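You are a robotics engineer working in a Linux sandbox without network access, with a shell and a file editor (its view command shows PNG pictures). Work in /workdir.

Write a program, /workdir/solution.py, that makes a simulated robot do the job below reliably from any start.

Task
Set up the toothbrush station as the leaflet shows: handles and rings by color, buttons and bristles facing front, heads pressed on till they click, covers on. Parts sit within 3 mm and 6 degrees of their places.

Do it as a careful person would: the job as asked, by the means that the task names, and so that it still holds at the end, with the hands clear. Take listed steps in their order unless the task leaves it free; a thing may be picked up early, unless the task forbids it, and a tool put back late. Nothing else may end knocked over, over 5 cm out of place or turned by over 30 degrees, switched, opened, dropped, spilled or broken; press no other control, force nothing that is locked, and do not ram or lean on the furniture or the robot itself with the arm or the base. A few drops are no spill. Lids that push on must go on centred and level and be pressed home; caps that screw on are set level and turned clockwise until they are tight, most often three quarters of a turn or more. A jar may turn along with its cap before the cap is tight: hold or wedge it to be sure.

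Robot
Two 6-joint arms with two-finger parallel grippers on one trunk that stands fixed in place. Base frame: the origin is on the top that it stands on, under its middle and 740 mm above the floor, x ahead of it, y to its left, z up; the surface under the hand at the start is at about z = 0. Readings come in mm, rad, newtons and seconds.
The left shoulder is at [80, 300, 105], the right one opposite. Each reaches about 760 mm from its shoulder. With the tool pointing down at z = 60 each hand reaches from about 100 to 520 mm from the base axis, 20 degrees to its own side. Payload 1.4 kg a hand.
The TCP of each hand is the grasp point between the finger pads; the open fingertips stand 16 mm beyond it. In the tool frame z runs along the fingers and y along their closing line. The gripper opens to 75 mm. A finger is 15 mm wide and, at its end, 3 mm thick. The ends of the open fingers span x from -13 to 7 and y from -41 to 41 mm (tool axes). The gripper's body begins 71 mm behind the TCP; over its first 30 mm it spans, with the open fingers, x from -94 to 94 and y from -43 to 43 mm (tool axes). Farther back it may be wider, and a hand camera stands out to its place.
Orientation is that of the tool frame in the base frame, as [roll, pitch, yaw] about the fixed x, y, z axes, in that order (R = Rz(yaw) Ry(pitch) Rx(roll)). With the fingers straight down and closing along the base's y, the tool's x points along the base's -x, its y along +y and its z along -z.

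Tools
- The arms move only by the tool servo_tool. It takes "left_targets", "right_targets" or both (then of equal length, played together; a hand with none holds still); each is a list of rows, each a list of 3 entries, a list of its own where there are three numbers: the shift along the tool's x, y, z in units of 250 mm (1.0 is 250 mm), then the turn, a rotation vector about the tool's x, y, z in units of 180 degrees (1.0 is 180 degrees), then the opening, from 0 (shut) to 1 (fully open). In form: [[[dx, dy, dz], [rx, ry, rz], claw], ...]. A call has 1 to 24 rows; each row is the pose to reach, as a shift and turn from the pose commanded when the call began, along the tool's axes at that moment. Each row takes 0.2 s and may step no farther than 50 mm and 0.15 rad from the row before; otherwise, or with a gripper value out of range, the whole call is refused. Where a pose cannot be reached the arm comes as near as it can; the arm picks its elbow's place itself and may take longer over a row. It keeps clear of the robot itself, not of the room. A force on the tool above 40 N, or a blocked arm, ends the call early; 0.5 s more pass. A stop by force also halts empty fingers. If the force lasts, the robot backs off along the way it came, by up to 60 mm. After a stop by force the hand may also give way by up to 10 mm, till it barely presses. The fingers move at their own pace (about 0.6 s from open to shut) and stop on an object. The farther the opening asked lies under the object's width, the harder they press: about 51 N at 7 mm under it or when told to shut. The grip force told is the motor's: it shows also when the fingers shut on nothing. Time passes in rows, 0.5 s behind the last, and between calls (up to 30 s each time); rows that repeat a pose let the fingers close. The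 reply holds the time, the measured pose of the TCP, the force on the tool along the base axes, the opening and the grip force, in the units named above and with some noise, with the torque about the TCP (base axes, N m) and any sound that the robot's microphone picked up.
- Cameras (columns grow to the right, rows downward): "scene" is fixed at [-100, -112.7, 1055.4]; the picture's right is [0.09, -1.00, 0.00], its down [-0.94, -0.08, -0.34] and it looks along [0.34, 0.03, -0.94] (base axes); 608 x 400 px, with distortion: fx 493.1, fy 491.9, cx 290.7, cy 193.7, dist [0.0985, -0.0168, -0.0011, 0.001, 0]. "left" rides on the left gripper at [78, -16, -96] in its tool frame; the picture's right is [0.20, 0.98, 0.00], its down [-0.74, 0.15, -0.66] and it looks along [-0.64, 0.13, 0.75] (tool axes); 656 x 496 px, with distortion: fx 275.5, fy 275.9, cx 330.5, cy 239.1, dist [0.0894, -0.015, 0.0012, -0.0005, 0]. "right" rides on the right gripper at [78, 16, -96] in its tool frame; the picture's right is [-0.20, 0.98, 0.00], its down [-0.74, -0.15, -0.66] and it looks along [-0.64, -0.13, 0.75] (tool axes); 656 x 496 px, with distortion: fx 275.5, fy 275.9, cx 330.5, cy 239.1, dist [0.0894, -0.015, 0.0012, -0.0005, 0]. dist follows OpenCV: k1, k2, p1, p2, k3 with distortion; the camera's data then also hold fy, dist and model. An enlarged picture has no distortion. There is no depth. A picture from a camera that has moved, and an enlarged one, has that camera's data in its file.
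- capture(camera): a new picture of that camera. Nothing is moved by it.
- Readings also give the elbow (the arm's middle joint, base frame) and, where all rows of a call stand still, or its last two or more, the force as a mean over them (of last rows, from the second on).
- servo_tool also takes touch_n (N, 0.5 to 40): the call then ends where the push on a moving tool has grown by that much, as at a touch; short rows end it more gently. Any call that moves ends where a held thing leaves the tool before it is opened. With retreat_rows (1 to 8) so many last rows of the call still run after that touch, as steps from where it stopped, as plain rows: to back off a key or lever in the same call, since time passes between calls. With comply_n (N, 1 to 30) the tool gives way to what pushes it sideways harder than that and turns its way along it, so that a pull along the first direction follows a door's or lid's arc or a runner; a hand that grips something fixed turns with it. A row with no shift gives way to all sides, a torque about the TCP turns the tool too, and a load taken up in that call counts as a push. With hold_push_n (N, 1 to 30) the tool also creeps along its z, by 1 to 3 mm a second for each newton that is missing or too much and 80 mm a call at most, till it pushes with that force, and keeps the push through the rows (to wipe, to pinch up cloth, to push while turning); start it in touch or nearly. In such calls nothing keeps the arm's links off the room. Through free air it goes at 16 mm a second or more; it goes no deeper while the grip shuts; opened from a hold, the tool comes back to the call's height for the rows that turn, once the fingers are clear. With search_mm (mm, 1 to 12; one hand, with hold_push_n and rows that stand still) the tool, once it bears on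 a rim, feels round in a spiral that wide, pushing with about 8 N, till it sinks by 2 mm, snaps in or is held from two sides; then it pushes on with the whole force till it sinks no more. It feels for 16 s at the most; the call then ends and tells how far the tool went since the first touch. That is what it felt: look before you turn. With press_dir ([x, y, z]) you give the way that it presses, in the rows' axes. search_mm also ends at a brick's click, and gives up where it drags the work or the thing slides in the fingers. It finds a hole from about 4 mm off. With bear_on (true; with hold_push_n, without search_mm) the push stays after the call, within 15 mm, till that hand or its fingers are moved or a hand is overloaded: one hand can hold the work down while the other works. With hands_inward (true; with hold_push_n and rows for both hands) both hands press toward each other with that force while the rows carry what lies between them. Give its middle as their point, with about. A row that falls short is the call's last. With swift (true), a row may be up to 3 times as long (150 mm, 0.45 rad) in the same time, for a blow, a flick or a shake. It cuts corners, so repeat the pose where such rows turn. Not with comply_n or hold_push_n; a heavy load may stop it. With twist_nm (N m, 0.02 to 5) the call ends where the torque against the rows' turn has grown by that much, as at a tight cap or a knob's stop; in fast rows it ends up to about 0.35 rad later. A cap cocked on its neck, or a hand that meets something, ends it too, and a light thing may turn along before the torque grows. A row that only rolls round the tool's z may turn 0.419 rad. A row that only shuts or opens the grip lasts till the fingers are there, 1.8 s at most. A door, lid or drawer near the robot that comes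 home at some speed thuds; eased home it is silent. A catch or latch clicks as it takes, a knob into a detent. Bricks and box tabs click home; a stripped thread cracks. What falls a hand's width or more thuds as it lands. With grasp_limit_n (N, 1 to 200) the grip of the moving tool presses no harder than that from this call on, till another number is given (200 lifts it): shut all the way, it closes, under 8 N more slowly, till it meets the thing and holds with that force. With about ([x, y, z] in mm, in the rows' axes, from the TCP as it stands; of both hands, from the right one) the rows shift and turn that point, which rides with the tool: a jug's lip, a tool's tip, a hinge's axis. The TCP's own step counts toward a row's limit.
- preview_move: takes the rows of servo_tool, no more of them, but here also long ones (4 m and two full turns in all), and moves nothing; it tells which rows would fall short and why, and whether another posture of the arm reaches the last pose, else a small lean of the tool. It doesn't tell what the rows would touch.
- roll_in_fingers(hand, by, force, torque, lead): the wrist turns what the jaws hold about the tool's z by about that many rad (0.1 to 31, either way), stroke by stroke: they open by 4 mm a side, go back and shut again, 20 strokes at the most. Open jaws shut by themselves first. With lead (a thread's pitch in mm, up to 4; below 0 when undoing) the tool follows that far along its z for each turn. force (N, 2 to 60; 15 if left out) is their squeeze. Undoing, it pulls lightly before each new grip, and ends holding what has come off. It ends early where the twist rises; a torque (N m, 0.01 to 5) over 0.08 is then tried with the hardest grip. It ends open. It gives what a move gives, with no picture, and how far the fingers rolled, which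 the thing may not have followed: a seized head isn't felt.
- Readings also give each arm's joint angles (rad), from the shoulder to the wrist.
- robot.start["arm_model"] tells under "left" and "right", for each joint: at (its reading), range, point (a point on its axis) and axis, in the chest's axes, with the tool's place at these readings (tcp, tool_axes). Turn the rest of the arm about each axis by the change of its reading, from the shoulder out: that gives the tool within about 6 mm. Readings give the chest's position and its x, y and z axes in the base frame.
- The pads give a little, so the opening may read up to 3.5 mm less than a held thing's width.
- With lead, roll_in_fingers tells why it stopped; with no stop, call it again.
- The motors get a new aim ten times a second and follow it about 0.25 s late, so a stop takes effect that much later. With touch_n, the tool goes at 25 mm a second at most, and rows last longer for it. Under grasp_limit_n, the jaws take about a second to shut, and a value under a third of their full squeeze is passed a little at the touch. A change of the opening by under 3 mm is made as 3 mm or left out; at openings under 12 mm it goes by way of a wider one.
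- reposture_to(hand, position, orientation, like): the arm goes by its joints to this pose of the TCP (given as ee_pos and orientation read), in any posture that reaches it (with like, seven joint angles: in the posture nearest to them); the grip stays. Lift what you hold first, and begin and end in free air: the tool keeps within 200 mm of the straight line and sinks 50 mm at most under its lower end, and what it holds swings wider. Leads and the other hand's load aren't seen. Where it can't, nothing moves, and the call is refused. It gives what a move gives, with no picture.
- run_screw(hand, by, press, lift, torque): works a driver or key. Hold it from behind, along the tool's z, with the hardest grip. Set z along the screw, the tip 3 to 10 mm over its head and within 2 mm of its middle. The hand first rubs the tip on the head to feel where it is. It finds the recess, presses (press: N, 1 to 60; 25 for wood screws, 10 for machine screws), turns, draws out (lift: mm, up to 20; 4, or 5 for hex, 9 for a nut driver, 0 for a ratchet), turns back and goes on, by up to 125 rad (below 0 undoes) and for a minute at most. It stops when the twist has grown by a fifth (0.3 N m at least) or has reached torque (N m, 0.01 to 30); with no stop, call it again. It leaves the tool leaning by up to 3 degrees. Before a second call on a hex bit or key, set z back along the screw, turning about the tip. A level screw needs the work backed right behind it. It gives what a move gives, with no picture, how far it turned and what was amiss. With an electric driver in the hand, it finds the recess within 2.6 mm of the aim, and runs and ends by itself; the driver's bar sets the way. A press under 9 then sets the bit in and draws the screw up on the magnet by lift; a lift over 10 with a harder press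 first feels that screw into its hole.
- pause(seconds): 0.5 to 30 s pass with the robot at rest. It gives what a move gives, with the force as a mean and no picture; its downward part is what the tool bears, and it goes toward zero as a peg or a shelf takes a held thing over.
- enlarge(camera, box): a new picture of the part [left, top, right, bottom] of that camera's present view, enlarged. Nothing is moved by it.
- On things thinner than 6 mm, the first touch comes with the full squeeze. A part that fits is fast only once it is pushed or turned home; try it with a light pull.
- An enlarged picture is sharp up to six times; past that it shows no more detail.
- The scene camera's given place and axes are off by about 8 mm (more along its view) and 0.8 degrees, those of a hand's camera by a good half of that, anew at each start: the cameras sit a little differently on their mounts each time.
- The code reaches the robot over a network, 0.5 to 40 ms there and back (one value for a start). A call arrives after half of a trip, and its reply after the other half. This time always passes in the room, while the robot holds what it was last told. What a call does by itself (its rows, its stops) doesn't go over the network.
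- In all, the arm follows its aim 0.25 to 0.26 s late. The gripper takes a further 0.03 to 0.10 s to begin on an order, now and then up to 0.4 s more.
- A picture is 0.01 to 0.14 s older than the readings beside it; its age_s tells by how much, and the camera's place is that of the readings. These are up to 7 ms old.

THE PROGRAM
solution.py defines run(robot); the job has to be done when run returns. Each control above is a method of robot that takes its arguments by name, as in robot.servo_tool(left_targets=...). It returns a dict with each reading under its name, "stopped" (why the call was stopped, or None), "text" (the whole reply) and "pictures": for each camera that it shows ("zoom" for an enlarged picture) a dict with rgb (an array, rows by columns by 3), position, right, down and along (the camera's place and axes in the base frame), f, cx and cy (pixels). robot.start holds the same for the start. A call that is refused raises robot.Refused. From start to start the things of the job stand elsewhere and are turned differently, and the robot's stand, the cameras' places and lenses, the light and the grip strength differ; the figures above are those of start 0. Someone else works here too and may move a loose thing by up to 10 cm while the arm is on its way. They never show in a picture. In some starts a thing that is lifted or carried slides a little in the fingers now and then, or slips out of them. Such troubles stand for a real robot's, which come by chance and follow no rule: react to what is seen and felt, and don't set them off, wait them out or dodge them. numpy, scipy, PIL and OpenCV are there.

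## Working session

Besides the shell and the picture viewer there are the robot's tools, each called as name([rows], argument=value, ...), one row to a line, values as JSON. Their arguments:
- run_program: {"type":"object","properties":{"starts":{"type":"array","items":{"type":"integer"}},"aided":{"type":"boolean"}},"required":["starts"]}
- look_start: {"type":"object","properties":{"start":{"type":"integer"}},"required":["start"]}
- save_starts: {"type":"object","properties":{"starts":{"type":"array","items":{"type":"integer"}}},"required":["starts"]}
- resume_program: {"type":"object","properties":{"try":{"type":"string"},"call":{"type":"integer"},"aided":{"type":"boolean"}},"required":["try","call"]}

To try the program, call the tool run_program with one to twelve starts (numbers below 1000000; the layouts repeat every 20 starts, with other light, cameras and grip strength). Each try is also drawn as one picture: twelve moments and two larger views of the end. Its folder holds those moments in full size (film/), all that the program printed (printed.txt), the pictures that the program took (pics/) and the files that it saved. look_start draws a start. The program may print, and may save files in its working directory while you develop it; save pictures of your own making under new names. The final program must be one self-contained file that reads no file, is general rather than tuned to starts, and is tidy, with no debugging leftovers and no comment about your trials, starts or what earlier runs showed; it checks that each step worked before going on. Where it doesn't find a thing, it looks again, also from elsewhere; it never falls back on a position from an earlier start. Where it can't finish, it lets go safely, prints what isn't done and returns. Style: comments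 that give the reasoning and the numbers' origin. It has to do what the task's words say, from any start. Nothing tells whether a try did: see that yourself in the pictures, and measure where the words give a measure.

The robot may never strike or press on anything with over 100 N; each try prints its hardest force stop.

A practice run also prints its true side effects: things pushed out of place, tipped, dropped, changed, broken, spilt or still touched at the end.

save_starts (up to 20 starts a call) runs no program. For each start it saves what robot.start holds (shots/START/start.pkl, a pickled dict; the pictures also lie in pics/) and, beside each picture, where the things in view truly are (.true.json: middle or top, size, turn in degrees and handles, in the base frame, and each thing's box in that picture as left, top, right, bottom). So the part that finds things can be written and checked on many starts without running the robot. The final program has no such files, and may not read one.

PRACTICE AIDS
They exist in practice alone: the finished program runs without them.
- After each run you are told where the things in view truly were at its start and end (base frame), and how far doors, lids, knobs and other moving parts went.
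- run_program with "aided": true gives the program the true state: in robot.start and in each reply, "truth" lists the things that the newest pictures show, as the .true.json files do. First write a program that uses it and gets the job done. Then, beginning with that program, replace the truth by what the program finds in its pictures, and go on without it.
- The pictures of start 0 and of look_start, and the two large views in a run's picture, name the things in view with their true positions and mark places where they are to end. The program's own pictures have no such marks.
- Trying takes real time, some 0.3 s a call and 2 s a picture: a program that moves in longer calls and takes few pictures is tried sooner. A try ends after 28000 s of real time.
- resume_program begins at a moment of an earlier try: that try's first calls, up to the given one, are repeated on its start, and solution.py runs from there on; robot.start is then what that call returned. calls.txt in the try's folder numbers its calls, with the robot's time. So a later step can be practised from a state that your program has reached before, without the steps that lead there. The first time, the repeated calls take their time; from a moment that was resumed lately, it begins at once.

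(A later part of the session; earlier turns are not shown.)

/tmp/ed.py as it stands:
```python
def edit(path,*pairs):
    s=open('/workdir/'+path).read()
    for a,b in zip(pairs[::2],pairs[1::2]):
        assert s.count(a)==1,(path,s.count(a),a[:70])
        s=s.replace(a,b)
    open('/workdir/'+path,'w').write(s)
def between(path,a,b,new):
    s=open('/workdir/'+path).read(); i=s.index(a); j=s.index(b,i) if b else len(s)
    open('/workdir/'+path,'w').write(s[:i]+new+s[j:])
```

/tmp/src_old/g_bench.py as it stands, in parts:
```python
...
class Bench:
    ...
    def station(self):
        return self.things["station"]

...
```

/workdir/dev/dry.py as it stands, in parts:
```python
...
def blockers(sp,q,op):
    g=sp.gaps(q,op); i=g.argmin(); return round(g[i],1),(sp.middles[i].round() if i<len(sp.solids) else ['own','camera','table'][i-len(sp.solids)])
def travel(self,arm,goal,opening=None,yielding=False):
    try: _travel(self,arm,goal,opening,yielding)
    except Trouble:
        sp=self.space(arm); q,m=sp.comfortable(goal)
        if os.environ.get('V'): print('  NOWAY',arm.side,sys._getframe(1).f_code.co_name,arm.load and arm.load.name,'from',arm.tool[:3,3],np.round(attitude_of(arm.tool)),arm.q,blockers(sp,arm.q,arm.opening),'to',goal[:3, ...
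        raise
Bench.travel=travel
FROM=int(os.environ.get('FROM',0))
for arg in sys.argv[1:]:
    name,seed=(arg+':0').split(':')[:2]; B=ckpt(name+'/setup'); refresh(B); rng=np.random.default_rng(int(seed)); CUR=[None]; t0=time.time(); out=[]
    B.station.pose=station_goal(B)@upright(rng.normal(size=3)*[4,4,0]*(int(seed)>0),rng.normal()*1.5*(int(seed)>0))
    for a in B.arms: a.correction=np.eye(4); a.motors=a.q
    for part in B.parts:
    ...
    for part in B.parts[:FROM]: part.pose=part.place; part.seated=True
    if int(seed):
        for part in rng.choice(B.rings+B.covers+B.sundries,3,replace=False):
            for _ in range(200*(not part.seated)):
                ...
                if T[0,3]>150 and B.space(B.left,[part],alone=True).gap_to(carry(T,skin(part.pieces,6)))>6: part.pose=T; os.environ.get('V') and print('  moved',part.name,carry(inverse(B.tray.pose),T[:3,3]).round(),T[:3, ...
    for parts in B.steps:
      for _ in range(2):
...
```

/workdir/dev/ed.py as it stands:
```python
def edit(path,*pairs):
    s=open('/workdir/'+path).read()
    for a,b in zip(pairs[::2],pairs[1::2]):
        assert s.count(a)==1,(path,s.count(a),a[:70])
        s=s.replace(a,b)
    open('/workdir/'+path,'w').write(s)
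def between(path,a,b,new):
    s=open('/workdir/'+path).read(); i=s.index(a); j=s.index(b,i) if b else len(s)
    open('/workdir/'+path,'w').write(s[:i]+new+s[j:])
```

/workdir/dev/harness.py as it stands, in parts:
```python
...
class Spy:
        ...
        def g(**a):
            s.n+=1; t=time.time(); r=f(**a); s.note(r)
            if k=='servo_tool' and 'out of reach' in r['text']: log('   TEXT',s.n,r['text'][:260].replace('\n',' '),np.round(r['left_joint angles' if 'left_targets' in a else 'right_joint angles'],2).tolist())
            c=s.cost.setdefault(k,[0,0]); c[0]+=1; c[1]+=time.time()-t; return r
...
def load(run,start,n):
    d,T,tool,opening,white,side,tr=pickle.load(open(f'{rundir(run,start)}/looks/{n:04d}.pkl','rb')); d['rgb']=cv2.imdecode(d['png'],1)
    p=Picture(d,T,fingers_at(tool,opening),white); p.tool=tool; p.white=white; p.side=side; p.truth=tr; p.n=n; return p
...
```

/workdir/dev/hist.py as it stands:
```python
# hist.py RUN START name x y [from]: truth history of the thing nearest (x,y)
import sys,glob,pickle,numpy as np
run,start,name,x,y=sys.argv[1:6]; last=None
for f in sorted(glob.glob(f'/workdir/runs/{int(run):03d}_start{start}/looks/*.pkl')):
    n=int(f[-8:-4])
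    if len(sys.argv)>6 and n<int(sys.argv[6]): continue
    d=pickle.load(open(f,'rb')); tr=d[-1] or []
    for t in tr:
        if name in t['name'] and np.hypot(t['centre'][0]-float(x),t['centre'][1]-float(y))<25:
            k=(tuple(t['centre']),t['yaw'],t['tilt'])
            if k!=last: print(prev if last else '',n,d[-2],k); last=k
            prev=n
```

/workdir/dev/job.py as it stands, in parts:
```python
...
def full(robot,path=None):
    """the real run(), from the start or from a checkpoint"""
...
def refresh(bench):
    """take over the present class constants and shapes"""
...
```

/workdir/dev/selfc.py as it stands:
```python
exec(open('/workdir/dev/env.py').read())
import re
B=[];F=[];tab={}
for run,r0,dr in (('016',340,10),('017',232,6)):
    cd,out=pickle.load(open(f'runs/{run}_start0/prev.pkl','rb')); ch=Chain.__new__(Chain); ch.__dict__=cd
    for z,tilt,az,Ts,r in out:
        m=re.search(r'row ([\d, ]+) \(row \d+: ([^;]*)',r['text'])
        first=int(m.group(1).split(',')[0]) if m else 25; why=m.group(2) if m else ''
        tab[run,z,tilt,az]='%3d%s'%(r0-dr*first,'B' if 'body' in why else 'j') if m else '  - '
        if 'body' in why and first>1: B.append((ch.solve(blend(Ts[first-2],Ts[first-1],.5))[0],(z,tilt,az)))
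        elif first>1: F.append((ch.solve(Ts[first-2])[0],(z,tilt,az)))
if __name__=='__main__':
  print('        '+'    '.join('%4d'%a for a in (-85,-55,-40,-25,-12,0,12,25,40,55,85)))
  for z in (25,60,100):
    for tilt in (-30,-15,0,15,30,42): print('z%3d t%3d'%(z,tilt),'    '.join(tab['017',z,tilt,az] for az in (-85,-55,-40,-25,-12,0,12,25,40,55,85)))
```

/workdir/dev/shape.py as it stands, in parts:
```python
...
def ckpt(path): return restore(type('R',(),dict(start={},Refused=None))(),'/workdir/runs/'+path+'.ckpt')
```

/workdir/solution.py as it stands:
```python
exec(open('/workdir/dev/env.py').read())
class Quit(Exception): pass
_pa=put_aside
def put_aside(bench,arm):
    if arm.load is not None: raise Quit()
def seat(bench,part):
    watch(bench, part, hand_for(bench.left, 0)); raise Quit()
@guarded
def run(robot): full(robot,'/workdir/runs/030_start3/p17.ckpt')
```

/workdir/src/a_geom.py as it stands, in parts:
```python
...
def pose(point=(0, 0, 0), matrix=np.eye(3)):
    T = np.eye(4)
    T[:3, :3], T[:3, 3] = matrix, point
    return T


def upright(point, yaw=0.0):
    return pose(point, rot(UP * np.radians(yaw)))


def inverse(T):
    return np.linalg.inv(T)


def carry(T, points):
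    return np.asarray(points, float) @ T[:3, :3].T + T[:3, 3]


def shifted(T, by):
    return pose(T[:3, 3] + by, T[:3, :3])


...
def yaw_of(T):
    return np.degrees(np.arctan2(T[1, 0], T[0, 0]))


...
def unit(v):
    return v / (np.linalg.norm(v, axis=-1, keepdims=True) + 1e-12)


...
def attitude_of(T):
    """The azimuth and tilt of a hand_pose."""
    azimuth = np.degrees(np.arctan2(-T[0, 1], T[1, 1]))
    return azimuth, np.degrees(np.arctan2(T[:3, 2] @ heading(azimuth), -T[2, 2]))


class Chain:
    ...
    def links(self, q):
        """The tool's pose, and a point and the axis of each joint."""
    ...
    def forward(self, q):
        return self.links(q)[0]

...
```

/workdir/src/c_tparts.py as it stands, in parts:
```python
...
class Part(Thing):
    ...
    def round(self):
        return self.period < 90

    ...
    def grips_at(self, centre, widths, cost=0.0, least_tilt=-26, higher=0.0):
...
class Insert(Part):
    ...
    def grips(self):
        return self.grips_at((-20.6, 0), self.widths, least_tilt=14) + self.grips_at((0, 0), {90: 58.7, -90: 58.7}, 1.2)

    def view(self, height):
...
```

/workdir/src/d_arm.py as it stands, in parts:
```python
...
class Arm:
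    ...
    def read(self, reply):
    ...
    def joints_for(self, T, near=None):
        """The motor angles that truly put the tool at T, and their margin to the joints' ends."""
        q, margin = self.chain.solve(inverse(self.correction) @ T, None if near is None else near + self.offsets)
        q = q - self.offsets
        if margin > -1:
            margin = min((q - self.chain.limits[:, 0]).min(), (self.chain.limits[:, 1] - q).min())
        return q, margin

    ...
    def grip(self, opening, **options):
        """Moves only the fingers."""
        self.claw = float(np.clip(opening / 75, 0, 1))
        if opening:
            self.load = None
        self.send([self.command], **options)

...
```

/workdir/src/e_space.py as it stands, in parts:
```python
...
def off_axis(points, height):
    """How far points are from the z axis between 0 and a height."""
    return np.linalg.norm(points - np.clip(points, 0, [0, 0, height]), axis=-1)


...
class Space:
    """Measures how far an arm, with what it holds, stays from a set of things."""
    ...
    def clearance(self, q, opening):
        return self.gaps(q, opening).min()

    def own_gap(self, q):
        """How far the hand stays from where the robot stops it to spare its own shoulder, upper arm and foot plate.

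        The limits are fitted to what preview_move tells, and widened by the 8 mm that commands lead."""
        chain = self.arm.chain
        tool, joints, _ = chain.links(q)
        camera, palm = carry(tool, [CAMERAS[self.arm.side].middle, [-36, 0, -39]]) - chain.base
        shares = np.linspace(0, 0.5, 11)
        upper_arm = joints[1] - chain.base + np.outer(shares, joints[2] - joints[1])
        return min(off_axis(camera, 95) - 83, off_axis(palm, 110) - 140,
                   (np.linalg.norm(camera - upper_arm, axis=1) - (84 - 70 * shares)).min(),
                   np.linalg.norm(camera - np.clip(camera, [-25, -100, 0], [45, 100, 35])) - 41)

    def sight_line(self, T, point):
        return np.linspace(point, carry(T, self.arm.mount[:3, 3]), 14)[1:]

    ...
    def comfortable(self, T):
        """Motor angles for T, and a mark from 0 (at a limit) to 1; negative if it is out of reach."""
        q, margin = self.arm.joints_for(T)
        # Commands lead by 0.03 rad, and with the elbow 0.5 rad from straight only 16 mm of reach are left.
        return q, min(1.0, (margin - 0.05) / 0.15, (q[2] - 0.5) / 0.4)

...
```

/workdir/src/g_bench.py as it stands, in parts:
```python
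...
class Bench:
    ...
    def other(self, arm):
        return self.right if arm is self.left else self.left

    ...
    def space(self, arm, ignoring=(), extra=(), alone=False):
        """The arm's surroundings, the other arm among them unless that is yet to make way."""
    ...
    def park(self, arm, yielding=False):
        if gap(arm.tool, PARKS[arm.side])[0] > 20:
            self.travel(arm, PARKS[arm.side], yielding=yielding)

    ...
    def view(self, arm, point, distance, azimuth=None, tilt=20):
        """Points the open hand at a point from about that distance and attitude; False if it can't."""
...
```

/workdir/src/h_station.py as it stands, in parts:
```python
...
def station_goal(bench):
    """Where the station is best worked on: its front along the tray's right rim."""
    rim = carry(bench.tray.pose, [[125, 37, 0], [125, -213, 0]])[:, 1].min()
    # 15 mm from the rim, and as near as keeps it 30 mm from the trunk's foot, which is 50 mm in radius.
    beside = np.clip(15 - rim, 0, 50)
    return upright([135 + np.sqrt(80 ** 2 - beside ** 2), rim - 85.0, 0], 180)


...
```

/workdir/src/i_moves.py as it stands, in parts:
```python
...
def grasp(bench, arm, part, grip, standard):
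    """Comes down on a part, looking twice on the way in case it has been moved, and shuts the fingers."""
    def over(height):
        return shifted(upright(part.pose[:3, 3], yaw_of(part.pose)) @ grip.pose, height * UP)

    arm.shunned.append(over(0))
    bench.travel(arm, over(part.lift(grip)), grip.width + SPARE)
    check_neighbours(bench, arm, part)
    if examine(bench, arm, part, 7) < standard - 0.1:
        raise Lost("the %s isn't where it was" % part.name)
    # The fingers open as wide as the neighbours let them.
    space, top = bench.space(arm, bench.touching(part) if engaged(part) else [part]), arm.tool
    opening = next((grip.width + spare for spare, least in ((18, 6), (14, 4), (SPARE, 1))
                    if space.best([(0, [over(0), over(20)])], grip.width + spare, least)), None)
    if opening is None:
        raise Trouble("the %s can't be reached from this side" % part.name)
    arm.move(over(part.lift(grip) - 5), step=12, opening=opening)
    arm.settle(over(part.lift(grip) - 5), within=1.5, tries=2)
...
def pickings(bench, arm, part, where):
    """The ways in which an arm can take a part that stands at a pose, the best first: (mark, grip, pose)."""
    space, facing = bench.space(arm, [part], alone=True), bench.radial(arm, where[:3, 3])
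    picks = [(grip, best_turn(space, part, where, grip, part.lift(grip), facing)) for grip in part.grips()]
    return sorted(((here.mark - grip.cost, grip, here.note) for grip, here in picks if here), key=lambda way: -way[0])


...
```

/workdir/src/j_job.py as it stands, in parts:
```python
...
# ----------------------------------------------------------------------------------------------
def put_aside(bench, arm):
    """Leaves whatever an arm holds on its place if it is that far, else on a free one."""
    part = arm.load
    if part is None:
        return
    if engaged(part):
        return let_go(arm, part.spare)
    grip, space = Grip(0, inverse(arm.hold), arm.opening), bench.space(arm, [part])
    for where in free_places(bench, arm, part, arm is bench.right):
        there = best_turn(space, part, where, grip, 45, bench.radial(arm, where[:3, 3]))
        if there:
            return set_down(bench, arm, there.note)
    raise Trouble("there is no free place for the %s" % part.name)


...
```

```bash
cd /workdir; sed -n 1,95p src/a_geom.py; cat dev/env.py | head -30; grep -n "log(" src/*.py | wc -l; python3 -c "import pyflakes" 
```

```text
import collections
import contextlib
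import copy
import itertools

import cv2
import numpy as np
from scipy.optimize import least_squares
from scipy.sparse.csgraph import dijkstra
from scipy.spatial import ConvexHull
from scipy.spatial.transform import Rotation

# ----------------------------------------------------------------------------------------------
# Geometry. Poses are 4 x 4 matrices, lengths are mm, and angles with a name of their own
# (azimuth, tilt, yaw) are degrees.
# ----------------------------------------------------------------------------------------------
UP = np.array([0.0, 0.0, 1.0])


def rot(vector):
    """The rotation matrix of a rotation vector."""
    return cv2.Rodrigues(np.asarray(vector, float))[0]


def rotvec(matrix):
    return Rotation.from_matrix(matrix).as_rotvec()


def pose(point=(0, 0, 0), matrix=np.eye(3)):
    T = np.eye(4)
    T[:3, :3], T[:3, 3] = matrix, point
    return T


def upright(point, yaw=0.0):
    return pose(point, rot(UP * np.radians(yaw)))


def inverse(T):
    return np.linalg.inv(T)


def carry(T, points):
    return np.asarray(points, float) @ T[:3, :3].T + T[:3, 3]


def shifted(T, by):
    return pose(T[:3, 3] + by, T[:3, :3])


def blend(A, B, share):
    turn = rotvec(A[:3, :3].T @ B[:3, :3])
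    return pose(A[:3, 3] + share * (B[:3, 3] - A[:3, 3]), A[:3, :3] @ rot(share * turn))


def gap(A, B):
    """Distance (mm) and angle (rad) between two poses."""
    return np.linalg.norm(B[:3, 3] - A[:3, 3]), np.linalg.norm(rotvec(A[:3, :3].T @ B[:3, :3]))


def yaw_of(T):
    return np.degrees(np.arctan2(T[1, 0], T[0, 0]))


def lean_of(T):
    return np.degrees(np.arccos(np.clip(T[2, 2], -1, 1)))


def wrap(angle, period=360.0):
    return (angle + period / 2) % period - period / 2


def unit(v):
    return v / (np.linalg.norm(v, axis=-1, keepdims=True) + 1e-12)


def heading(azimuth):
    return np.array([np.cos(np.radians(azimuth)), np.sin(np.radians(azimuth)), 0.0])


def first(entry):
    return entry[0]


def hand_pose(point, azimuth, tilt):
    """Fingers tilted from straight down toward azimuth, closing line level, camera behind."""
    return pose(point, rot(UP * np.radians(azimuth)) @ rot([0, -np.radians(tilt), 0]) @ np.diag([-1.0, 1, -1]))


def attitude_of(T):
    """The azimuth and tilt of a hand_pose."""
    azimuth = np.degrees(np.arctan2(-T[0, 1], T[1, 1]))
    return azimuth, np.degrees(np.arctan2(T[:3, 2] @ heading(azimuth), -T[2, 2]))


# loads the sources into the caller's globals:  exec(open('/workdir/dev/env.py').read())
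import sys,time,pickle,glob,os
sys.path.insert(0,'/workdir/dev')
for _f in sorted(glob.glob('/workdir/src/*.py')): exec(compile(open(_f).read(),_f,'exec'))
np.set_printoptions(precision=2,suppress=True,linewidth=200)
def log(*a):
    with open('log.txt','a') as f: print(*a,file=f)
def truth(reply,name):
    return [t for t in reply['truth'] if name in t['name']]
def draw(pic,things,scale=1.0,color=(0,255,255),im=None):
    if im is None: im=(np.clip(pic.levels[0][...,::-1],0,1)*255).astype(np.uint8).copy()
    for t in things:
        for p in t.pieces:
            X,_=pic.outline(t,p,things)
            if len(X):
                for u in pic.project(X): cv2.circle(im,(int(u[0]*8),int(u[1]*8)),8,color,-1,16,3)
    return im if scale==1 else cv2.resize(im,None,fx=scale,fy=scale,interpolation=cv2.INTER_AREA)
exec(open('/workdir/dev/harness.py').read())
def overlay(pic,things,others=(),reach=1.0):
    im=(np.clip(pic.levels[0][...,::-1],0,1)**0.7*255).astype(np.uint8).copy()
    for t in things:
        for p in t.pieces:
            if not p.paint: continue
            X,N=pic.outline(t,p,list(things)+list(others))
            if len(X):
                f,w=pic.edges(X,N,p.paint,reach,t.on_top(X))
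                for u,v,k in zip(pic.project(X),f,w):
                    good=k>0.5 and np.linalg.norm(u-v)<1+0.3*pic.focal[0]/np.linalg.norm(X[0]-pic.eye)
                    cv2.circle(im,(int(u[0]*8),int(u[1]*8)),10,(0,255,0) if good else (0,255,255) if k>0.5 else (0,0,255),-1,16,3)
    return im
18Traceback (most recent call last):
  File "<string>", line 1, in <module>
    import pyflakes
ModuleNotFoundError: No module named 'pyflakes'
```

```bash
cd /workdir; cut -c1-600 /tmp/d1.txt /tmp/d2.txt; cat > src/a_about.py <<'EOF'
"""Sets up the toothbrush station in the leaflet's order: station, handles, rings, heads, covers,
drip insert, tumbler, toothpaste, floss.

The arms are soft and know their own pose only to about a centimetre, while the fits leave a
millimetre. So every part is found, and measured against its place, by laying a model of its
outline on the hand cameras' pictures just before it is touched.

The right arm slides the station till it faces the brush tray, and brings the sundries over. The left
arm fits every part, while the right one lends its camera for a second view. The things' sizes were
measured in enlarged pictures; the hands' come from the robot's data and from their own cameras.
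"""
EOF
cat > dev/build.py <<'EOF'
# src/*.py -> a self-contained file (default solution.py)
import glob,sys,re,ast
text=''.join(open(f).read() for f in sorted(glob.glob('/workdir/src/*.py')))
lines=[l for l in text.splitlines() if not re.match(r'\s*log\(',l) and not l.rstrip().endswith('# LOG')]
text='\n'.join(lines)+'\n'; tree=ast.parse(text)
open(sys.argv[1] if len(sys.argv)>1 else '/workdir/solution.py','w').write(text)
# lint: long lines, names assigned and never read, undefined globals
import builtins,symtable
print(len(lines),'lines;','too long:',[i+1 for i,l in enumerate(lines) if len(l)>124])
loads=[n.id for n in ast.walk(tree) if isinstance(n,ast.Name) and isinstance(n.ctx,ast.Load)]+[n.attr for n in ast.walk(tree) if isinstance(n,ast.Attribute) and isinstance(n.ctx,ast.Load)]
for f in ast.walk(tree):
    if isinstance(f,(ast.FunctionDef,ast.ClassDef)) and f.name not in loads and not f.name.startswith('__') and f.name!='run': print('unused def',f.name)
    if isinstance(f,ast.FunctionDef):
        rd={n.id for n in ast.walk(f) if isinstance(n,ast.Name) and isinstance(n.ctx,ast.Load)}
        wr={n.id for n in ast.walk(f) if isinstance(n,ast.Name) and isinstance(n.ctx,ast.Store)}|{a.arg for a in f.args.args}
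        if wr-rd-{'_','self'}: print('unused in',f.name,wr-rd-{'_','self'})
top=symtable.symtable(text,'s','exec'); known={s.get_name() for s in top.get_symbols() if s.is_assigned() or s.is_imported() or s.is_namespace()}
print('unused globals',[k for k in known if k not in loads and k!='run'])
def walk(t):
    for s in t.get_symbols():
        if s.is_global() and s.get_name() not in known and not hasattr(builtins,s.get_name()): print('undefined',s.get_name(),t.get_name())
    for c in t.get_children(): walk(c)
walk(top)
EOF
python3 dev/build.py /tmp/sol.py
```

```text
== 030_start13 19 189s | cover blue: mark -0.06 ; cover green: l-hop ; cover orange: r-hopx4, the right arm finds no clear wayx4 ; cover orange: r-hopx4, the right arm finds no clear wayx4 ; drip insert: r-hop, l-hop ; toothpaste: no post, r-hop
== 029_start2 20 99s | cover orange: l-hop
== 029_start5 20 120s | cover green: l-hop ; cover orange: l-hop ; toothpaste: no post, r-hop
== 030_start3 20 124s | drip insert: r-hop, l-hop
== 029_start11 18 117s | head orange: the head of the orange brush can't be reached from this sidex4, mark 1.25, mark 0.25 ; head orange: the head of the orange brush can't be reached from this sidex4, mark -0.75, mark -1.75, mark -2.75, mark -3.75 ; cover green: l-hop ; cover orange: l square_up<seat gap -37, l let_go<seat gap -34, l square_up<seat gap -37, l let_go<seat gap -34, l square_up<seat gap -37, l let_go<seat gap -34, l square_up<seat gap -37, l let_go<seat gap -34, l-hop, the cover of the orange brush doesn't sit rightx4 ; cover orange: l square_up<seat gap -37, l let_go<seat gap -
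== 029_start6 18 601s | cover pink: l-hop ; cover green: l-hop ; cover orange: l-hop ; drip insert: searchx3, r-hop2, the drip insert can't be gripped where it standx4 ; drip insert: searchx4, r-hop2, the drip insert can't be gripped where it standx4 ; toothpaste: r-hop, the toothpaste doesn't sit righx4 ; toothpaste: the toothpaste doesn't sit righx4
2355 lines; too long: [1135]
unused in view {'height'}
unused globals []
```

```bash
cd /workdir; sed -n 70,90p dev/dry.py; cat > /tmp/t9.py <<'EOF'
exec(open('/workdir/dev/env.py').read())
b=ckpt('029_start6/setup'); refresh(b); b.station.pose=station_goal(b)
for a in b.arms: a.correction=np.eye(4)
for p in b.parts[:16]: p.pose=p.place; p.seated=True
print(b.station.pose[:3,3],[(p.name,p.pose[:3,3].round(),round(yaw_of(p.pose))) for p in b.sundries])
ins=b.sundries[0]
old=Space.own_gap
def own0(self,q):
    chain = self.arm.chain
    camera, palm = carry(chain.forward(q), [CAMERAS[self.arm.side].middle, [-36, 0, -39]]) - chain.base
    return min(off_axis(camera, 95) - 83, off_axis(palm, 110) - 140, np.linalg.norm(camera - np.clip(camera, [-25, -100, 0], [45, 100, 35])) - 41)
for f in (own0,old):
    Space.own_gap=f
    print([(round(m,1),np.round(attitude_of(g.pose)).tolist()) for m,g,w in pickings(b,b.right,ins,ins.pose)])
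Space.own_gap=old
b=ckpt('030_start13/setup'); refresh(b); b.station.pose=station_goal(b)
for a in b.arms: a.correction=np.eye(4)
for p in b.parts[:12]: p.pose=p.place; p.seated=True
for c in b.covers:
  for f in (own0,old):
    Space.own_gap=f
    print(c.pose[:3,3].round(),[(round(m,1),int(attitude_of(w@g.pose)[0]),int(attitude_of(g.pose)[1])) for m,g,w in pickings(b,b.left,c,c.pose)][:7])
EOF
python3 /tmp/t9.py
```

```text
        for part in parts:
            if part.seated: continue
            NOTE=[]; LOG.clear(); CUR[0]=part; why=_fit_part(B,part)
            NOTE+=[l.split()[1][0]+'-hop' for l in LOG if 'restage' in l]+[l[10:-4] for l in LOG if 'TROUBLE' in l]+['mark '+l.split()[1] for l in LOG if l.startswith('  plan') and float(l.split()[1])<1.5]
            if part in B.sundries and NOTE==['r-hop']: NOTE=[]
            if NOTE: out.append(part.name.replace(' of the','').replace(' brush','')+': '+', '.join(k+('x%d'%len(list(g))).replace('x1','') for k,g in itertools.groupby(NOTE)))
    print('==',arg,sum(p.seated for p in B.parts),f'{time.time()-t0:.0f}s |',' ; '.join(out)[:700],flush=True)
[215.    32.48   0.  ] [('drip insert', array([ 234., -401.,    5.]), -92), ('tumbler', array([ 328., -468.,    5.]), -126), ('toothpaste', array([ 333., -334.,    2.]), -92), ('floss', array([ 331., -399.,    4.]), -108)]
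[(np.float64(0.4), [90.0, 14.0]), (np.float64(-0.7), [-0.0, 34.0]), (np.float64(-0.8), [-0.0, 30.0]), (np.float64(-0.8), [-0.0, 38.0]), (np.float64(-1.0), [-0.0, 26.0]), (np.float64(-1.1), [-0.0, 22.0]), (np.float64(-1.2), [-0.0, 18.0]), (np.float64(-1.4), [-0.0, 14.0]), (np.float64(-1.5), [-0.0, 10.0]), (np.float64(-1.5), [-0.0, 42.0]), (np.float64(-1.7), [-0.0, 6.0]), (np.float64(-1.9), [-0.0, 2.0]), (np.float64(-2.1), [-0.0, -2.0]), (np.float64(-2.4), [-0.0, -6.0]), (np.float64(-2.4), [180.0, -2.0]), (np.float64(-2.5), [180.0, 2.0]), (np.float64(-2.5), [180.0, -6.0]), (np.float64(-2.5), [-0.0, -10.0]), (np.float64(-2.7), [180.0, -10.0]), (np.float64(-2.8), [-0.0, -14.0]), (np.float64(-2.8), [180.0, 6.0]), (np.float64(-2.8), [180.0, -14.0]), (np.float64(-2.9), [-0.0, -18.0]), (np.float64(-2.9), [180.0, -18.0]), (np.float64(-3.1), [180.0, -22.0]), (np.float64(-3.1), [-0.0, -22.0]), (np.float64(-3.2), [-0.0, -26.0]), (np.float64(-3.2), [180.0, -26.0])]
[(np.float64(-0.7), [-0.0, 34.0]), (np.float64(-0.8), [-0.0, 30.0]), (np.float64(-0.8), [-0.0, 38.0]), (np.float64(-1.0), [-0.0, 26.0]), (np.float64(-1.1), [-0.0, 22.0]), (np.float64(-1.2), [-0.0, 18.0]), (np.float64(-1.4), [-0.0, 14.0]), (np.float64(-1.5), [-0.0, 10.0]), (np.float64(-1.5), [-0.0, 42.0]), (np.float64(-1.7), [-0.0, 6.0]), (np.float64(-1.9), [-0.0, 2.0]), (np.float64(-2.1), [-0.0, -2.0]), (np.float64(-2.4), [-0.0, -6.0]), (np.float64(-2.4), [180.0, -2.0]), (np.float64(-2.5), [180.0, 2.0]), (np.float64(-2.5), [180.0, -6.0]), (np.float64(-2.5), [-0.0, -10.0]), (np.float64(-2.7), [180.0, -10.0]), (np.float64(-2.8), [-0.0, -14.0]), (np.float64(-2.8), [180.0, 6.0]), (np.float64(-2.8), [180.0, -14.0]), (np.float64(-2.9), [-0.0, -18.0]), (np.float64(-2.9), [180.0, -18.0]), (np.float64(-3.1), [180.0, -22.0]), (np.float64(-3.1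), [-0.0, -22.0]), (np.float64(-3.2), [-0.0, -26.0]), (np.float64(-3.2), [180.0, -26.0])]
[183. 262.   8.] [(np.float64(0.3), 0, -14), (np.float64(0.0), 0, -10), (np.float64(-0.1), 0, -18), (np.float64(-0.4), 0, -22), (np.float64(-0.8), 0, -25), (np.float64(-1.7), -90, -6), (np.float64(-1.7), -90, -10)]
[183. 262.   8.] [(np.float64(-1.3), 0, -25), (np.float64(-1.7), -90, -6), (np.float64(-1.7), -90, -10), (np.float64(-1.8), -90, -14), (np.float64(-1.9), -90, -18), (np.float64(-2.1), -90, -22), (np.float64(-2.4), -90, -25)]
[185. 323.   8.] [(np.float64(-0.1), 0, -18), (np.float64(-0.1), 0, -14), (np.float64(-0.4), 0, -22), (np.float64(-0.8), 0, -25)]
[185. 323.   8.] []
[187. 384.   8.] [(np.float64(0.1), 0, -2), (np.float64(-0.0), 0, 2), (np.float64(-0.1), 0, -6), (np.float64(-0.1), 90, 29), (np.float64(-0.2), 90, 34), (np.float64(-0.2), 0, -10), (np.float64(-0.2), 90, 25)]
[187. 384.   8.] [(np.float64(-0.1), 90, 29), (np.float64(-0.2), 90, 34), (np.float64(-0.2), 90, 25), (np.float64(-0.3), 90, 29), (np.float64(-0.3), 90, 22), (np.float64(-0.3), 90, 34), (np.float64(-0.4), 90, 38)]
[184. 201.   3.] [(np.float64(0.8), -1, 22), (np.float64(0.7), -1, 18), (np.float64(0.7), -1, 25), (np.float64(0.6), -1, 14), (np.float64(0.4), -1, 10), (np.float64(0.3), -1, 6), (np.float64(0.2), -1, 2)]
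[184. 201.   3.] [(np.float64(0.8), -1, 22), (np.float64(0.7), -1, 18), (np.float64(0.7), -1, 25), (np.float64(0.6), -1, 14), (np.float64(0.4), -1, 10), (np.float64(0.3), -1, 6), (np.float64(0.2), -1, 2)]
```

```bash
cd /workdir; cat > /tmp/t9.py <<'EOF'
exec(open('/workdir/dev/selfc.py').read().replace("__name__=='__main__'","0"))
np.set_printoptions(precision=1,suppress=True,linewidth=200)
def own(q):
    T,pts,ax=ch.links(q); c,p=carry(T,[CAMERAS['left'].middle,[-36,0,-39]])-ch.base
    return min(off_axis(c, 95) - 75, off_axis(p, 110) - 132,np.linalg.norm(c - np.clip(c, [-25, -100, 0], [45, 100, 35])) - 33)
def loc(q,p):
    T,pts,ax=ch.links(q); c=carry(T,p)-pts[1]; u=unit(pts[2]-pts[1]); l=ax[1]; n=np.cross(l,u); return np.array([c@u,c@l,c@n])
S=[(q,k) for q,k in B if own(q)>6 and np.linalg.norm(loc(q,CAMERAS['left'].middle)[1:])<70]
print(len(S))
def g(x,q):
    a,l,n=loc(q,x[:3]); return np.hypot(l*x[3],n)-x[4]-x[5]*(a-60)
for free in ([4,5],[3,4,5],[0,1,2,3,4,5]):
    x0=np.array([94,-19,-106,1,50,0.]); 
    def f(y):
        x=x0.copy(); x[free]=y; return np.r_[[g(x,q) for q,k in S],[min(0,g(x,q)) for q,k in F],(x[:3]-x0[:3])*0.03]
    r=least_squares(f,x0[free]); x=x0.copy(); x[free]=r.x; print(x.round(2).tolist(),'rms',np.std(r.fun[:len(S)]).round(1),'range',r.fun[:len(S)].min().round(1),r.fun[:len(S)].max().round(1),'free viol',r.fun[len(S):-3].min().round(1))
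for q,k in S[::3]: print(k,loc(q,x0[:3]),round(g(x,q),1))
EOF
python3 /tmp/t9.py
```

```text
32
[94.0, -19.0, -106.0, 1.0, 48.4, -0.08] rms 7.0 range -10.0 24.4 free viol -3.5
[94.0, -19.0, -106.0, 0.66, 43.73, -0.06] rms 4.6 range -5.7 17.9 free viol -6.5
[130.02, -31.46, -210.41, 0.0, 8.71, 0.32] rms 2.3 range -4.4 7.5 free viol -2.3
(70, 0, 0) [ 59.7 -19.   43.8] 1.3
(130, 30, 0) [ 53.6 -19.   45.7] 1.9
(25, -30, -25) [65.  11.1 39.9] -2.6
(25, -15, -40) [43.4 43.4 40.4] -1.0
(25, -15, 0) [ 45.3 -19.   45.1] 1.5
(60, -30, -12) [95.  -5.5 37.6] -0.5
(60, -15, -12) [76.5 -1.4 37. ] -2.5
(60, 0, -25) [49.3 27.6 46.4] 0.8
(60, 0, 12) [ 53.5 -39.6  29.7] 1.0
(100, 0, 0) [ 94.1 -19.   38.2] 1.4
(100, 15, 0) [ 59.3 -19.   42.6] 0.9
```

```bash
cd /workdir; cat > /tmp/e.py <<'EOF'
exec(open('/workdir/dev/ed.py').read())
between('src/e_space.py','    def own_gap(self, q):','    def sight_line','''    def own_gap(self, q):
        """How far the hand stays from where the robot stops it to spare its own shoulder, upper arm and foot plate.

        The limits are fitted to what preview_move tells, and widened by up to the 8 mm that commands lead."""
        chain = self.arm.chain
        tool, joints, axes = chain.links(q)
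        camera, palm = carry(tool, [CAMERAS[self.arm.side].middle, [-36, 0, -39]]) - chain.base
        upper = unit(joints[2] - joints[1])
        by_upper = np.array([upper, axes[1], np.cross(axes[1], upper)]) @ (camera + chain.base - joints[1])
        return min(off_axis(camera, 95) - 83, off_axis(palm, 110) - 140,
                   np.linalg.norm(by_upper - np.clip(by_upper, [0, -40, 0], [264, 40, 0])) - 48,
                   np.linalg.norm(camera - np.clip(camera, [-25, -100, 0], [45, 100, 35])) - 41)

''')
edit('src/i_moves.py','''    arm.shunned.append(over(0))
    bench.travel(''','''    arm.shunned.append(over(0))
    if bench.space(arm, [part]).clearance(arm.joints_for(over(0))[0], 60) < \\
            bench.space(arm, [part], alone=True).clearance(arm.joints_for(over(0))[0], 60):
        pass
    bench.travel(''') if 0 else None
EOF
python3 /tmp/e.py; cat > /tmp/t9.py <<'EOF'
exec(open('/workdir/dev/env.py').read())
b=ckpt('030_start3/p17'); print(b.space(b.right).own_gap(np.array([0.0,-0.32,2.27,1.33,1.75,-0.08])))
b=ckpt('030_start13/p12')
for q in ([-0.07, 0.01, 2.27, 1.2, 1.67, -0.11],[-0.05, -0.01, 2.3, 1.19, 1.67, -0.09],[-0.38, -0.28, 2.35, 1.11, 1.66, -0.42],[-0.37, -0.3, 2.38, 1.11, 1.66, -0.41]): print(b.space(b.left).own_gap(np.array(q)))
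b=ckpt('029_start6/setup'); refresh(b); b.station.pose=station_goal(b)
for a in b.arms: a.correction=np.eye(4)
for p in b.parts[:16]: p.pose=p.place; p.seated=True
ins=b.sundries[0]
print([(round(float(m),1),np.round(attitude_of(g.pose)).tolist()) for m,g,w in pickings(b,b.right,ins,ins.pose)][:4])
b=ckpt('030_start13/setup'); refresh(b); b.station.pose=station_goal(b)
for a in b.arms: a.correction=np.eye(4)
for p in b.parts[:12]: p.pose=p.place; p.seated=True
for c in b.covers:
    print(c.pose[:3,3].round(),[(round(float(m),1),int(attitude_of(w@g.pose)[0]),int(attitude_of(g.pose)[1])) for m,g,w in pickings(b,b.left,c,c.pose)][:7])
EOF
python3 /tmp/t9.py; grep -n "restage\|DONE" runs/029_start6/log.txt | tail -12 | cut -c1-150
```

```text
-6.2995938266600575
2.900463185160369
-2.162308236007199
0.6439352191061829
-6.208657645340793
[(0.4, [90.0, 14.0]), (-0.7, [-0.0, 34.0]), (-0.8, [-0.0, 30.0]), (-0.8, [-0.0, 38.0])]
[183. 262.   8.] [(-0.6, 0, -18), (-0.7, 0, -22), (-0.9, 0, -25), (-1.7, -90, -6), (-1.7, -90, -10), (-1.8, -90, -14), (-1.9, -90, -18)]
[185. 323.   8.] [(-1.0, 0, -22), (-1.1, 0, -25)]
[187. 384.   8.] [(-0.1, 90, 29), (-0.2, 90, 34), (-0.2, 0, -10), (-0.2, 0, -6), (-0.2, 90, 25), (-0.3, 0, -14), (-0.3, 90, 29)]
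[184. 201.   3.] [(0.8, -1, 22), (0.7, -1, 18), (0.7, -1, 25), (0.6, -1, 14), (0.4, -1, 10), (0.3, -1, 6), (0.2, -1, 2)]
328:DONE cover of the blue brush None
339:  restage left cover of the pink brush 5.9 (np.float64(90.0), np.float64(-6.000000000000001)) [303.   166.48   4.  ] -120.00000000000001
362:DONE cover of the pink brush None
366:  restage left cover of the green brush 6.6 (np.float64(90.0), np.float64(2.0)) [303.  167.1   4. ] -120.00000000000001
389:DONE cover of the green brush None
393:  restage left cover of the orange brush 6.3 (np.float64(90.0), np.float64(14.0)) [303.  168.8   4. ] -120.00000000000001
416:DONE cover of the orange brush None
420:  restage right drip insert 4.0 (np.float64(90.0), np.float64(14.0)) [391.   -75.85   0.  ] -149.99999999999997
430:  restage right drip insert 4.3 (np.float64(90.0), np.float64(14.0)) [413.   -31.85   0.  ] -120.00000000000001
439:  restage left drip insert 3.8 (np.float64(-0.0), np.float64(34.00000000000001)) [435.    34.15   0.  ] -120.00000000000001
464:DONE drip insert None
468:  restage right tumbler 7.5 (np.float64(90.0), np.float64(34.00000000000001)) [ 259.   -118.06    0.  ] -45.000000000000014
```

```bash
cd /workdir; python3 - <<'EOF'
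import json,glob
for s in range(20):
    T={}
    for f in glob.glob(f'/workdir/shots/{s}/**/*.true.json',recursive=True):
        d=json.load(open(f)); d=d if isinstance(d,list) else d.get('things',d)
        for t in d: T.setdefault(t['name'],t)
    if s==0: print(list(T)[:30], T['drip insert'])
    g=lambda n:(T[n]['centre'][:2],T[n]['yaw']) if n in T else None
    print(s,g('drip insert'),g('rinsing tumbler'),g('travel toothpaste'),g('floss pot'),g('gray brush tray'),[T[k]['centre'][:2] for k in T if 'handle' in k][:1])
EOF
```

```text
['toothbrush station', 'drip insert', 'rinsing tumbler', 'travel toothpaste', 'floss pot', 'blue brush handle', 'blue name ring', 'bristle cover', 'pink brush handle', 'pink name ring', 'green brush handle', 'green name ring', 'orange brush handle', 'orange name ring'] {'name': 'drip insert', 'centre': [236.0, -435.0, 12.0], 'size': [175.0, 59.0, 16.0], 'yaw': -101.0, 'tilt': 0, 'foot_top_z': [4.0, 20.0], 'box': [431, 204, 493, 241]}
0 ([236.0, -435.0], -101.0) ([318.0, -518.0], -101.0) ([345.0, -385.0], -101.0) ([332.0, -450.0], -101.0) None [[403.0, 160.0]]
1 ([235.0, -459.0], -82.0) ([320.0, -529.0], 113.0) ([320.0, -376.0], -82.0) ([309.0, -437.0], 26.0) None [[403.0, 160.0]]
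2 ([236.0, -555.0], -82.0) ([341.0, -608.0], -82.0) ([323.0, -473.0], -82.0) ([332.0, -538.0], -82.0) None [[401.0, 65.0]]
3 ([232.0, -452.0], -95.0) ([323.0, -526.0], -95.0) ([335.0, -391.0], -95.0) ([329.0, -457.0], -95.0) None [[403.0, 160.0]]
4 ([231.0, -459.0], -86.0) ([332.0, -518.0], -86.0) ([322.0, -382.0], -86.0) ([327.0, -448.0], -86.0) None [[403.0, 160.0]]
5 ([239.0, -412.0], -105.0) ([294.0, -491.0], 62.0) ([351.0, -370.0], -105.0) ([334.0, -434.0], -105.0) None [[403.0, 210.0]]
6 ([236.0, -399.0], -93.0) ([330.0, -469.0], -93.0) ([336.0, -333.0], -93.0) ([333.0, -399.0], -93.0) None [[403.0, 210.0]]
7 ([233.0, -441.0], -90.0) ([330.0, -507.0], -90.0) ([331.0, -371.0], -90.0) ([330.0, -437.0], -90.0) None [[403.0, 160.0]]
8 ([239.0, -423.0], -94.0) ([332.0, -495.0], -94.0) ([340.0, -359.0], -94.0) ([336.0, -425.0], -94.0) None [[403.0, 160.0]]
9 ([232.0, -427.0], -89.0) ([330.0, -492.0], -89.0) ([329.0, -356.0], -89.0) ([230.0, -563.0], -31.0) None [[403.0, 160.0]]
10 ([245.0, -436.0], 97.0) ([334.0, -502.0], -89.0) ([331.0, -366.0], -89.0) ([332.0, -432.0], -89.0) None [[401.0, 169.0]]
11 ([189.0, -454.0], -87.0) ([265.0, -531.0], 21.0) ([281.0, -378.0], -87.0) ([285.0, -444.0], -87.0) None [[353.0, 160.0]]
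12 ([240.0, -430.0], -90.0) ([337.0, -496.0], -90.0) ([337.0, -360.0], -90.0) ([335.0, -565.0], -56.0) None [[403.0, 160.0]]
13 ([183.0, -363.0], -83.0) ([287.0, -417.0], -83.0) None ([278.0, -347.0], -83.0) None [[353.0, 260.0]]
14 ([239.0, -430.0], -89.0) ([337.0, -494.0], -89.0) ([334.0, -358.0], -89.0) ([336.0, -424.0], -89.0) None [[403.0, 160.0]]
15 ([235.0, -485.0], -72.0) ([334.0, -517.0], 25.0) ([306.0, -388.0], -72.0) ([326.0, -450.0], -72.0) None [[403.0, 160.0]]
16 ([240.0, -430.0], -90.0) ([337.0, -496.0], -90.0) ([337.0, -360.0], -90.0) ([337.0, -426.0], -90.0) None [[403.0, 160.0]]
17 ([190.0, -430.0], -90.0) ([234.0, -569.0], 62.0) ([287.0, -360.0], -90.0) ([287.0, -426.0], -90.0) None [[353.0, 160.0]]
18 ([233.0, -434.0], -93.0) ([327.0, -505.0], -93.0) ([334.0, -369.0], -93.0) ([330.0, -435.0], -93.0) None [[403.0, 169.0]]
19 ([233.0, -433.0], -82.0) ([338.0, -485.0], -82.0) ([320.0, -350.0], -82.0) ([329.0, -416.0], -82.0) None [[403.0, 160.0]]
```

```bash
cd /workdir; sed -i 's/^    for parts in B.steps:/    for parts in B.steps[:int(os.environ.get("TO",9))]:/' dev/dry.py; cat > /tmp/p.py <<'EOF'
s=open('/workdir/dev/dry.py').read()
s=s.replace("FROM=int(","""_grasp=grasp
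def grasp(bench,arm,part,grip,standard):
    try: _grasp(bench,arm,part,grip,standard)
    except Trouble as e:
        if os.environ.get('V') and 'side' in str(e):
            sp=bench.space(arm,[part])
            for h in (0,20):
                q,m=sp.comfortable(shifted(part.pose@grip.pose,h*UP)); print('  SIDE',part.pose[:3,3],attitude_of(part.pose@grip.pose),m,blockers(sp,q,grip.width+10),bench.other(arm).tool[:3,3])
        raise
FROM=int(""")
open('/workdir/dev/dry.py','w').write(s)
EOF
python3 /tmp/p.py; V=1 FROM=8 TO=3 python3 dev/dry.py 029_start11 | cut -c1-260 | head
```

```text
== 029_start11 12 11s | 
```

```bash
cd /workdir; cat > /tmp/e.py <<'EOF'
exec(open('/workdir/dev/ed.py').read())
edit('src/j_job.py','''                put_aside(bench, arm)
            if part.lost:''','''                put_aside(bench, arm)
            if attempt:
                bench.park(bench.right)
            if part.lost:''')
edit('dev/dry.py',"""    B.station.pose=station_goal(B)@""","""    if os.environ.get('LAY'): pass
    if arg.count(':')==2: relayout(B,int(arg.split(':')[2]),rng)
    B.station.pose=station_goal(B)@""","FROM=int(","""def relayout(B,s,rng):
    import json
    T={}
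    for f in glob.glob(f'/workdir/shots/{s}/**/*.true.json',recursive=True):
        d=json.load(open(f)); d=d if isinstance(d,list) else d.get('things',d)
        for t in d: T.setdefault(t['name'],t)
    x,y={2:(403,95),5:(403,240),6:(403,240),11:(353,190),17:(353,190),13:(353,290)}.get(s,(403,190))
    new=upright(np.array([x,y,0])+rng.normal(size=3)*[4,4,0],-90); D=new@inverse(B.tray.pose); B.tray.pose=new; B.zones['bins'].pose=new
    for p in B.parts[:16]:
        if p.pose is not None: p.pose=D@p.pose
    off=rng.normal(size=3)*[4,4,0]
    for p,n in zip(B.sundries,('drip insert','rinsing tumbler','travel toothpaste','floss pot')):
        t=T.get(n,{'centre':[270,-282],'yaw':-83}); p.pose=upright(np.array([*t['centre'][:2],4])+off,t['yaw'])
    for a in B.arms: a.q=a.joints_for(PARKS[a.side])[0]
FROM=int(""","(int(seed)>0))\n","(int(seed)>0))\n","    if int(seed):\n","    if int(seed)>0 and int(seed)<100:\n")
EOF
python3 /tmp/e.py; sed -i "s/if part in B.sundries and NOTE==\['r-hop'\]: NOTE=\[\]/if part in B.sundries and NOTE==['r-hop'] and part is not B.sundries[0]: NOTE=[]\n            if os.environ.get('W'): NOTE+=[re.sub(r'np.float64|\\\\s+|\\\\.\\\\d+',' ',l[9:]) for l in LOG if 'restage' in l]/" dev/dry.py; sed -i 's/^LOG=\[\]/import re\nLOG=[]/' dev/dry.py
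(FROM=16 TO=5 W=1 timeout 550 python3 dev/dry.py $(for s in 0 1 2 3 4 5 6 7 8 9; do echo 029_start2:$((100+s)):$s; done) > /tmp/d1.txt 2>&1 & FROM=16 TO=5 W=1 timeout 550 python3 dev/dry.py $(for s in 10 11 12 13 14 15 16 17 18 19; do echo 029_start2:$((100+s)):$s; done) > /tmp/d2.txt 2>&1; wait); cat /tmp/d1.txt /tmp/d2.txt | sed 's/drip insert//g; s/029_start2://; s/  */ /g' | cut -c1-260
```

```text
== 100:0 17 18s | : r-hop, right 6 ( (90 ), (25 )) [479. 6 0. ] -90 
== 101:1 17 14s | : r-hop, right 6 ( (90 ), (34 )) [479. 17 0. ] -90 
== 102:2 17 16s | : r-hop, right 6 ( (90 ), (34 )) [501. 4 0. ] -90 
== 103:3 17 27s | : r-hop, l-hop, right 1 ( (90 ), (22 )) [457. 5 0. ] 0 , left 3 ( (-0 ), (29 )) [281. 181 4. ] -90 
== 104:4 17 14s | : r-hop, right 6 ( (90 ), (29 )) [501. 11 0. ] -90 
== 105:5 17 17s | : r-hop, right 5 ( (90 ), (18 )) [435. -6 0. ] -120 
== 106:6 17 18s | : r-hop, right 5 ( (90 ), (14 )) [413. -5 0. ] -120 
== 107:7 17 12s | : r-hop, right 5 ( (90 ), (29 )) [501. 16 0. ] -90 
== 108:8 17 27s | : r-hop, l-hop, right 1 ( (90 ), (18 )) [457. 9 0. ] 0 , left 3 ( (-0 ), (29 )) [303. 185 4. ] -90 
== 109:9 17 27s | : r-hop, l-hop, right 1 ( (90 ), (22 )) [457. 12 0. ] 0 , left 3 ( (-0 ), (25 )) [501. 188 0. ] -90 
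== 110:10 17 12s | : r-hop, right 4 ( (180 ), (34 )) [457. 3 0. ] -120 
== 111:11 17 13s | : r-hop, right 6 ( (90 ), (25 )) [457. 1 0. ] -90 
== 112:12 17 14s | : r-hop, right 5 ( (90 ), (25 )) [479. 11 0. ] -90 
== 113:13 17 16s | : r-hop, right -0 ( (-0 ), (-22 )) [435. 42 0. ] -59 
== 114:14 17 14s | : r-hop, right 5 ( (90 ), (25 )) [479. 8 0. ] -90 
== 115:15 17 14s | : r-hop, right 6 ( (90 ), (34 )) [501. 1 0. ] -90 
== 116:16 17 13s | : r-hop, right 5 ( (90 ), (25 )) [479. 11 0. ] -90 
== 117:17 17 13s | : r-hop, right 6 ( (90 ), (22 )) [435. 10 0. ] -90 
== 118:18 17 28s | : r-hop, l-hop, right 2 ( (90 ), (22 )) [457. -13 0. ] -30 , left 4 ( (-0 ), (34 )) [281. 184 4. ] -90 
== 119:19 17 13s | : r-hop, right 5 ( (90 ), (25 )) [479. 15 0. ] -90 
```

```bash
cd /workdir; cat > /tmp/e.py <<'EOF'
exec(open('/workdir/dev/ed.py').read())
edit('src/c_tparts.py','''        return self.grips_at((-20.6, 0), self.widths, least_tilt=14) + self.grips_at((0, 0), {90: 58.7, -90: 58.7}, 1.2)
''','''        """Either wall, at a tilt at which the wedge-shaped fingers fit the pockets; its sides will do to move it."""
        return (self.grips_at((-20.6, 0), self.widths, least_tilt=14)
                + self.grips_at((29.7, 0), dict.fromkeys(self.widths, 19.9), 0.6, least_tilt=14)
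                + self.grips_at((0, 0), dict.fromkeys((90, -90), 58.7), 1.2))
''')
EOF
python3 /tmp/e.py
(FROM=16 TO=5 W=1 timeout 550 python3 dev/dry.py $(for s in 3 5 6 8 13 ; do echo 029_start2:$((120+s)):$s; done) 029_start6 > /tmp/d1.txt 2>&1 &  timeout 550 python3 dev/dry.py 029_start11 030_start13  > /tmp/d2.txt 2>&1; wait); cat /tmp/d1.txt /tmp/d2.txt | sed 's/drip insert//g; s/029_start2://; s/  */ /g' | cut -c1-360
cat > solution.py <<'EOF'
exec(open('/workdir/dev/env.py').read())
@guarded
def run(robot): full(robot)
EOF
```

```text
== 123:3 17 15s | : r-hop, right 6 ( (90 ), (34 )) [457. 4 0. ] -120 
== 125:5 17 22s | : r-hop, right 5 ( (90 ), (22 )) [457. 8 0. ] -120 
== 126:6 17 19s | : r-hop, right 5 ( (90 ), (22 )) [457. 16 0. ] -120 
== 128:8 17 13s | : r-hop, right 5 ( (90 ), (25 )) [501. 18 0. ] -90 
== 133:13 17 12s | : r-hop, right 5 ( (90 ), (25 )) [457. 50. 0.] -59 
== 029_start6 17 20s | : r-hop, right 5 ( (90 ), (22 )) [457. 16 0. ] -120 
== 029_start11 20 111s | cover green: l-hop ; cover orange: l-hop ; : r-hop
== 030_start13 20 123s | cover blue: mark -0.06 ; cover green: l-hop ; cover orange: l-hop ; : r-hop ; toothpaste: no post, r-hop
```

```bash
cd /workdir; cp -r src bak/src_run032; du -sh runs; df -h /workdir | tail -1
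```

```text
15G	runs
/dev/vda        252G   17G   66G  20% /
```

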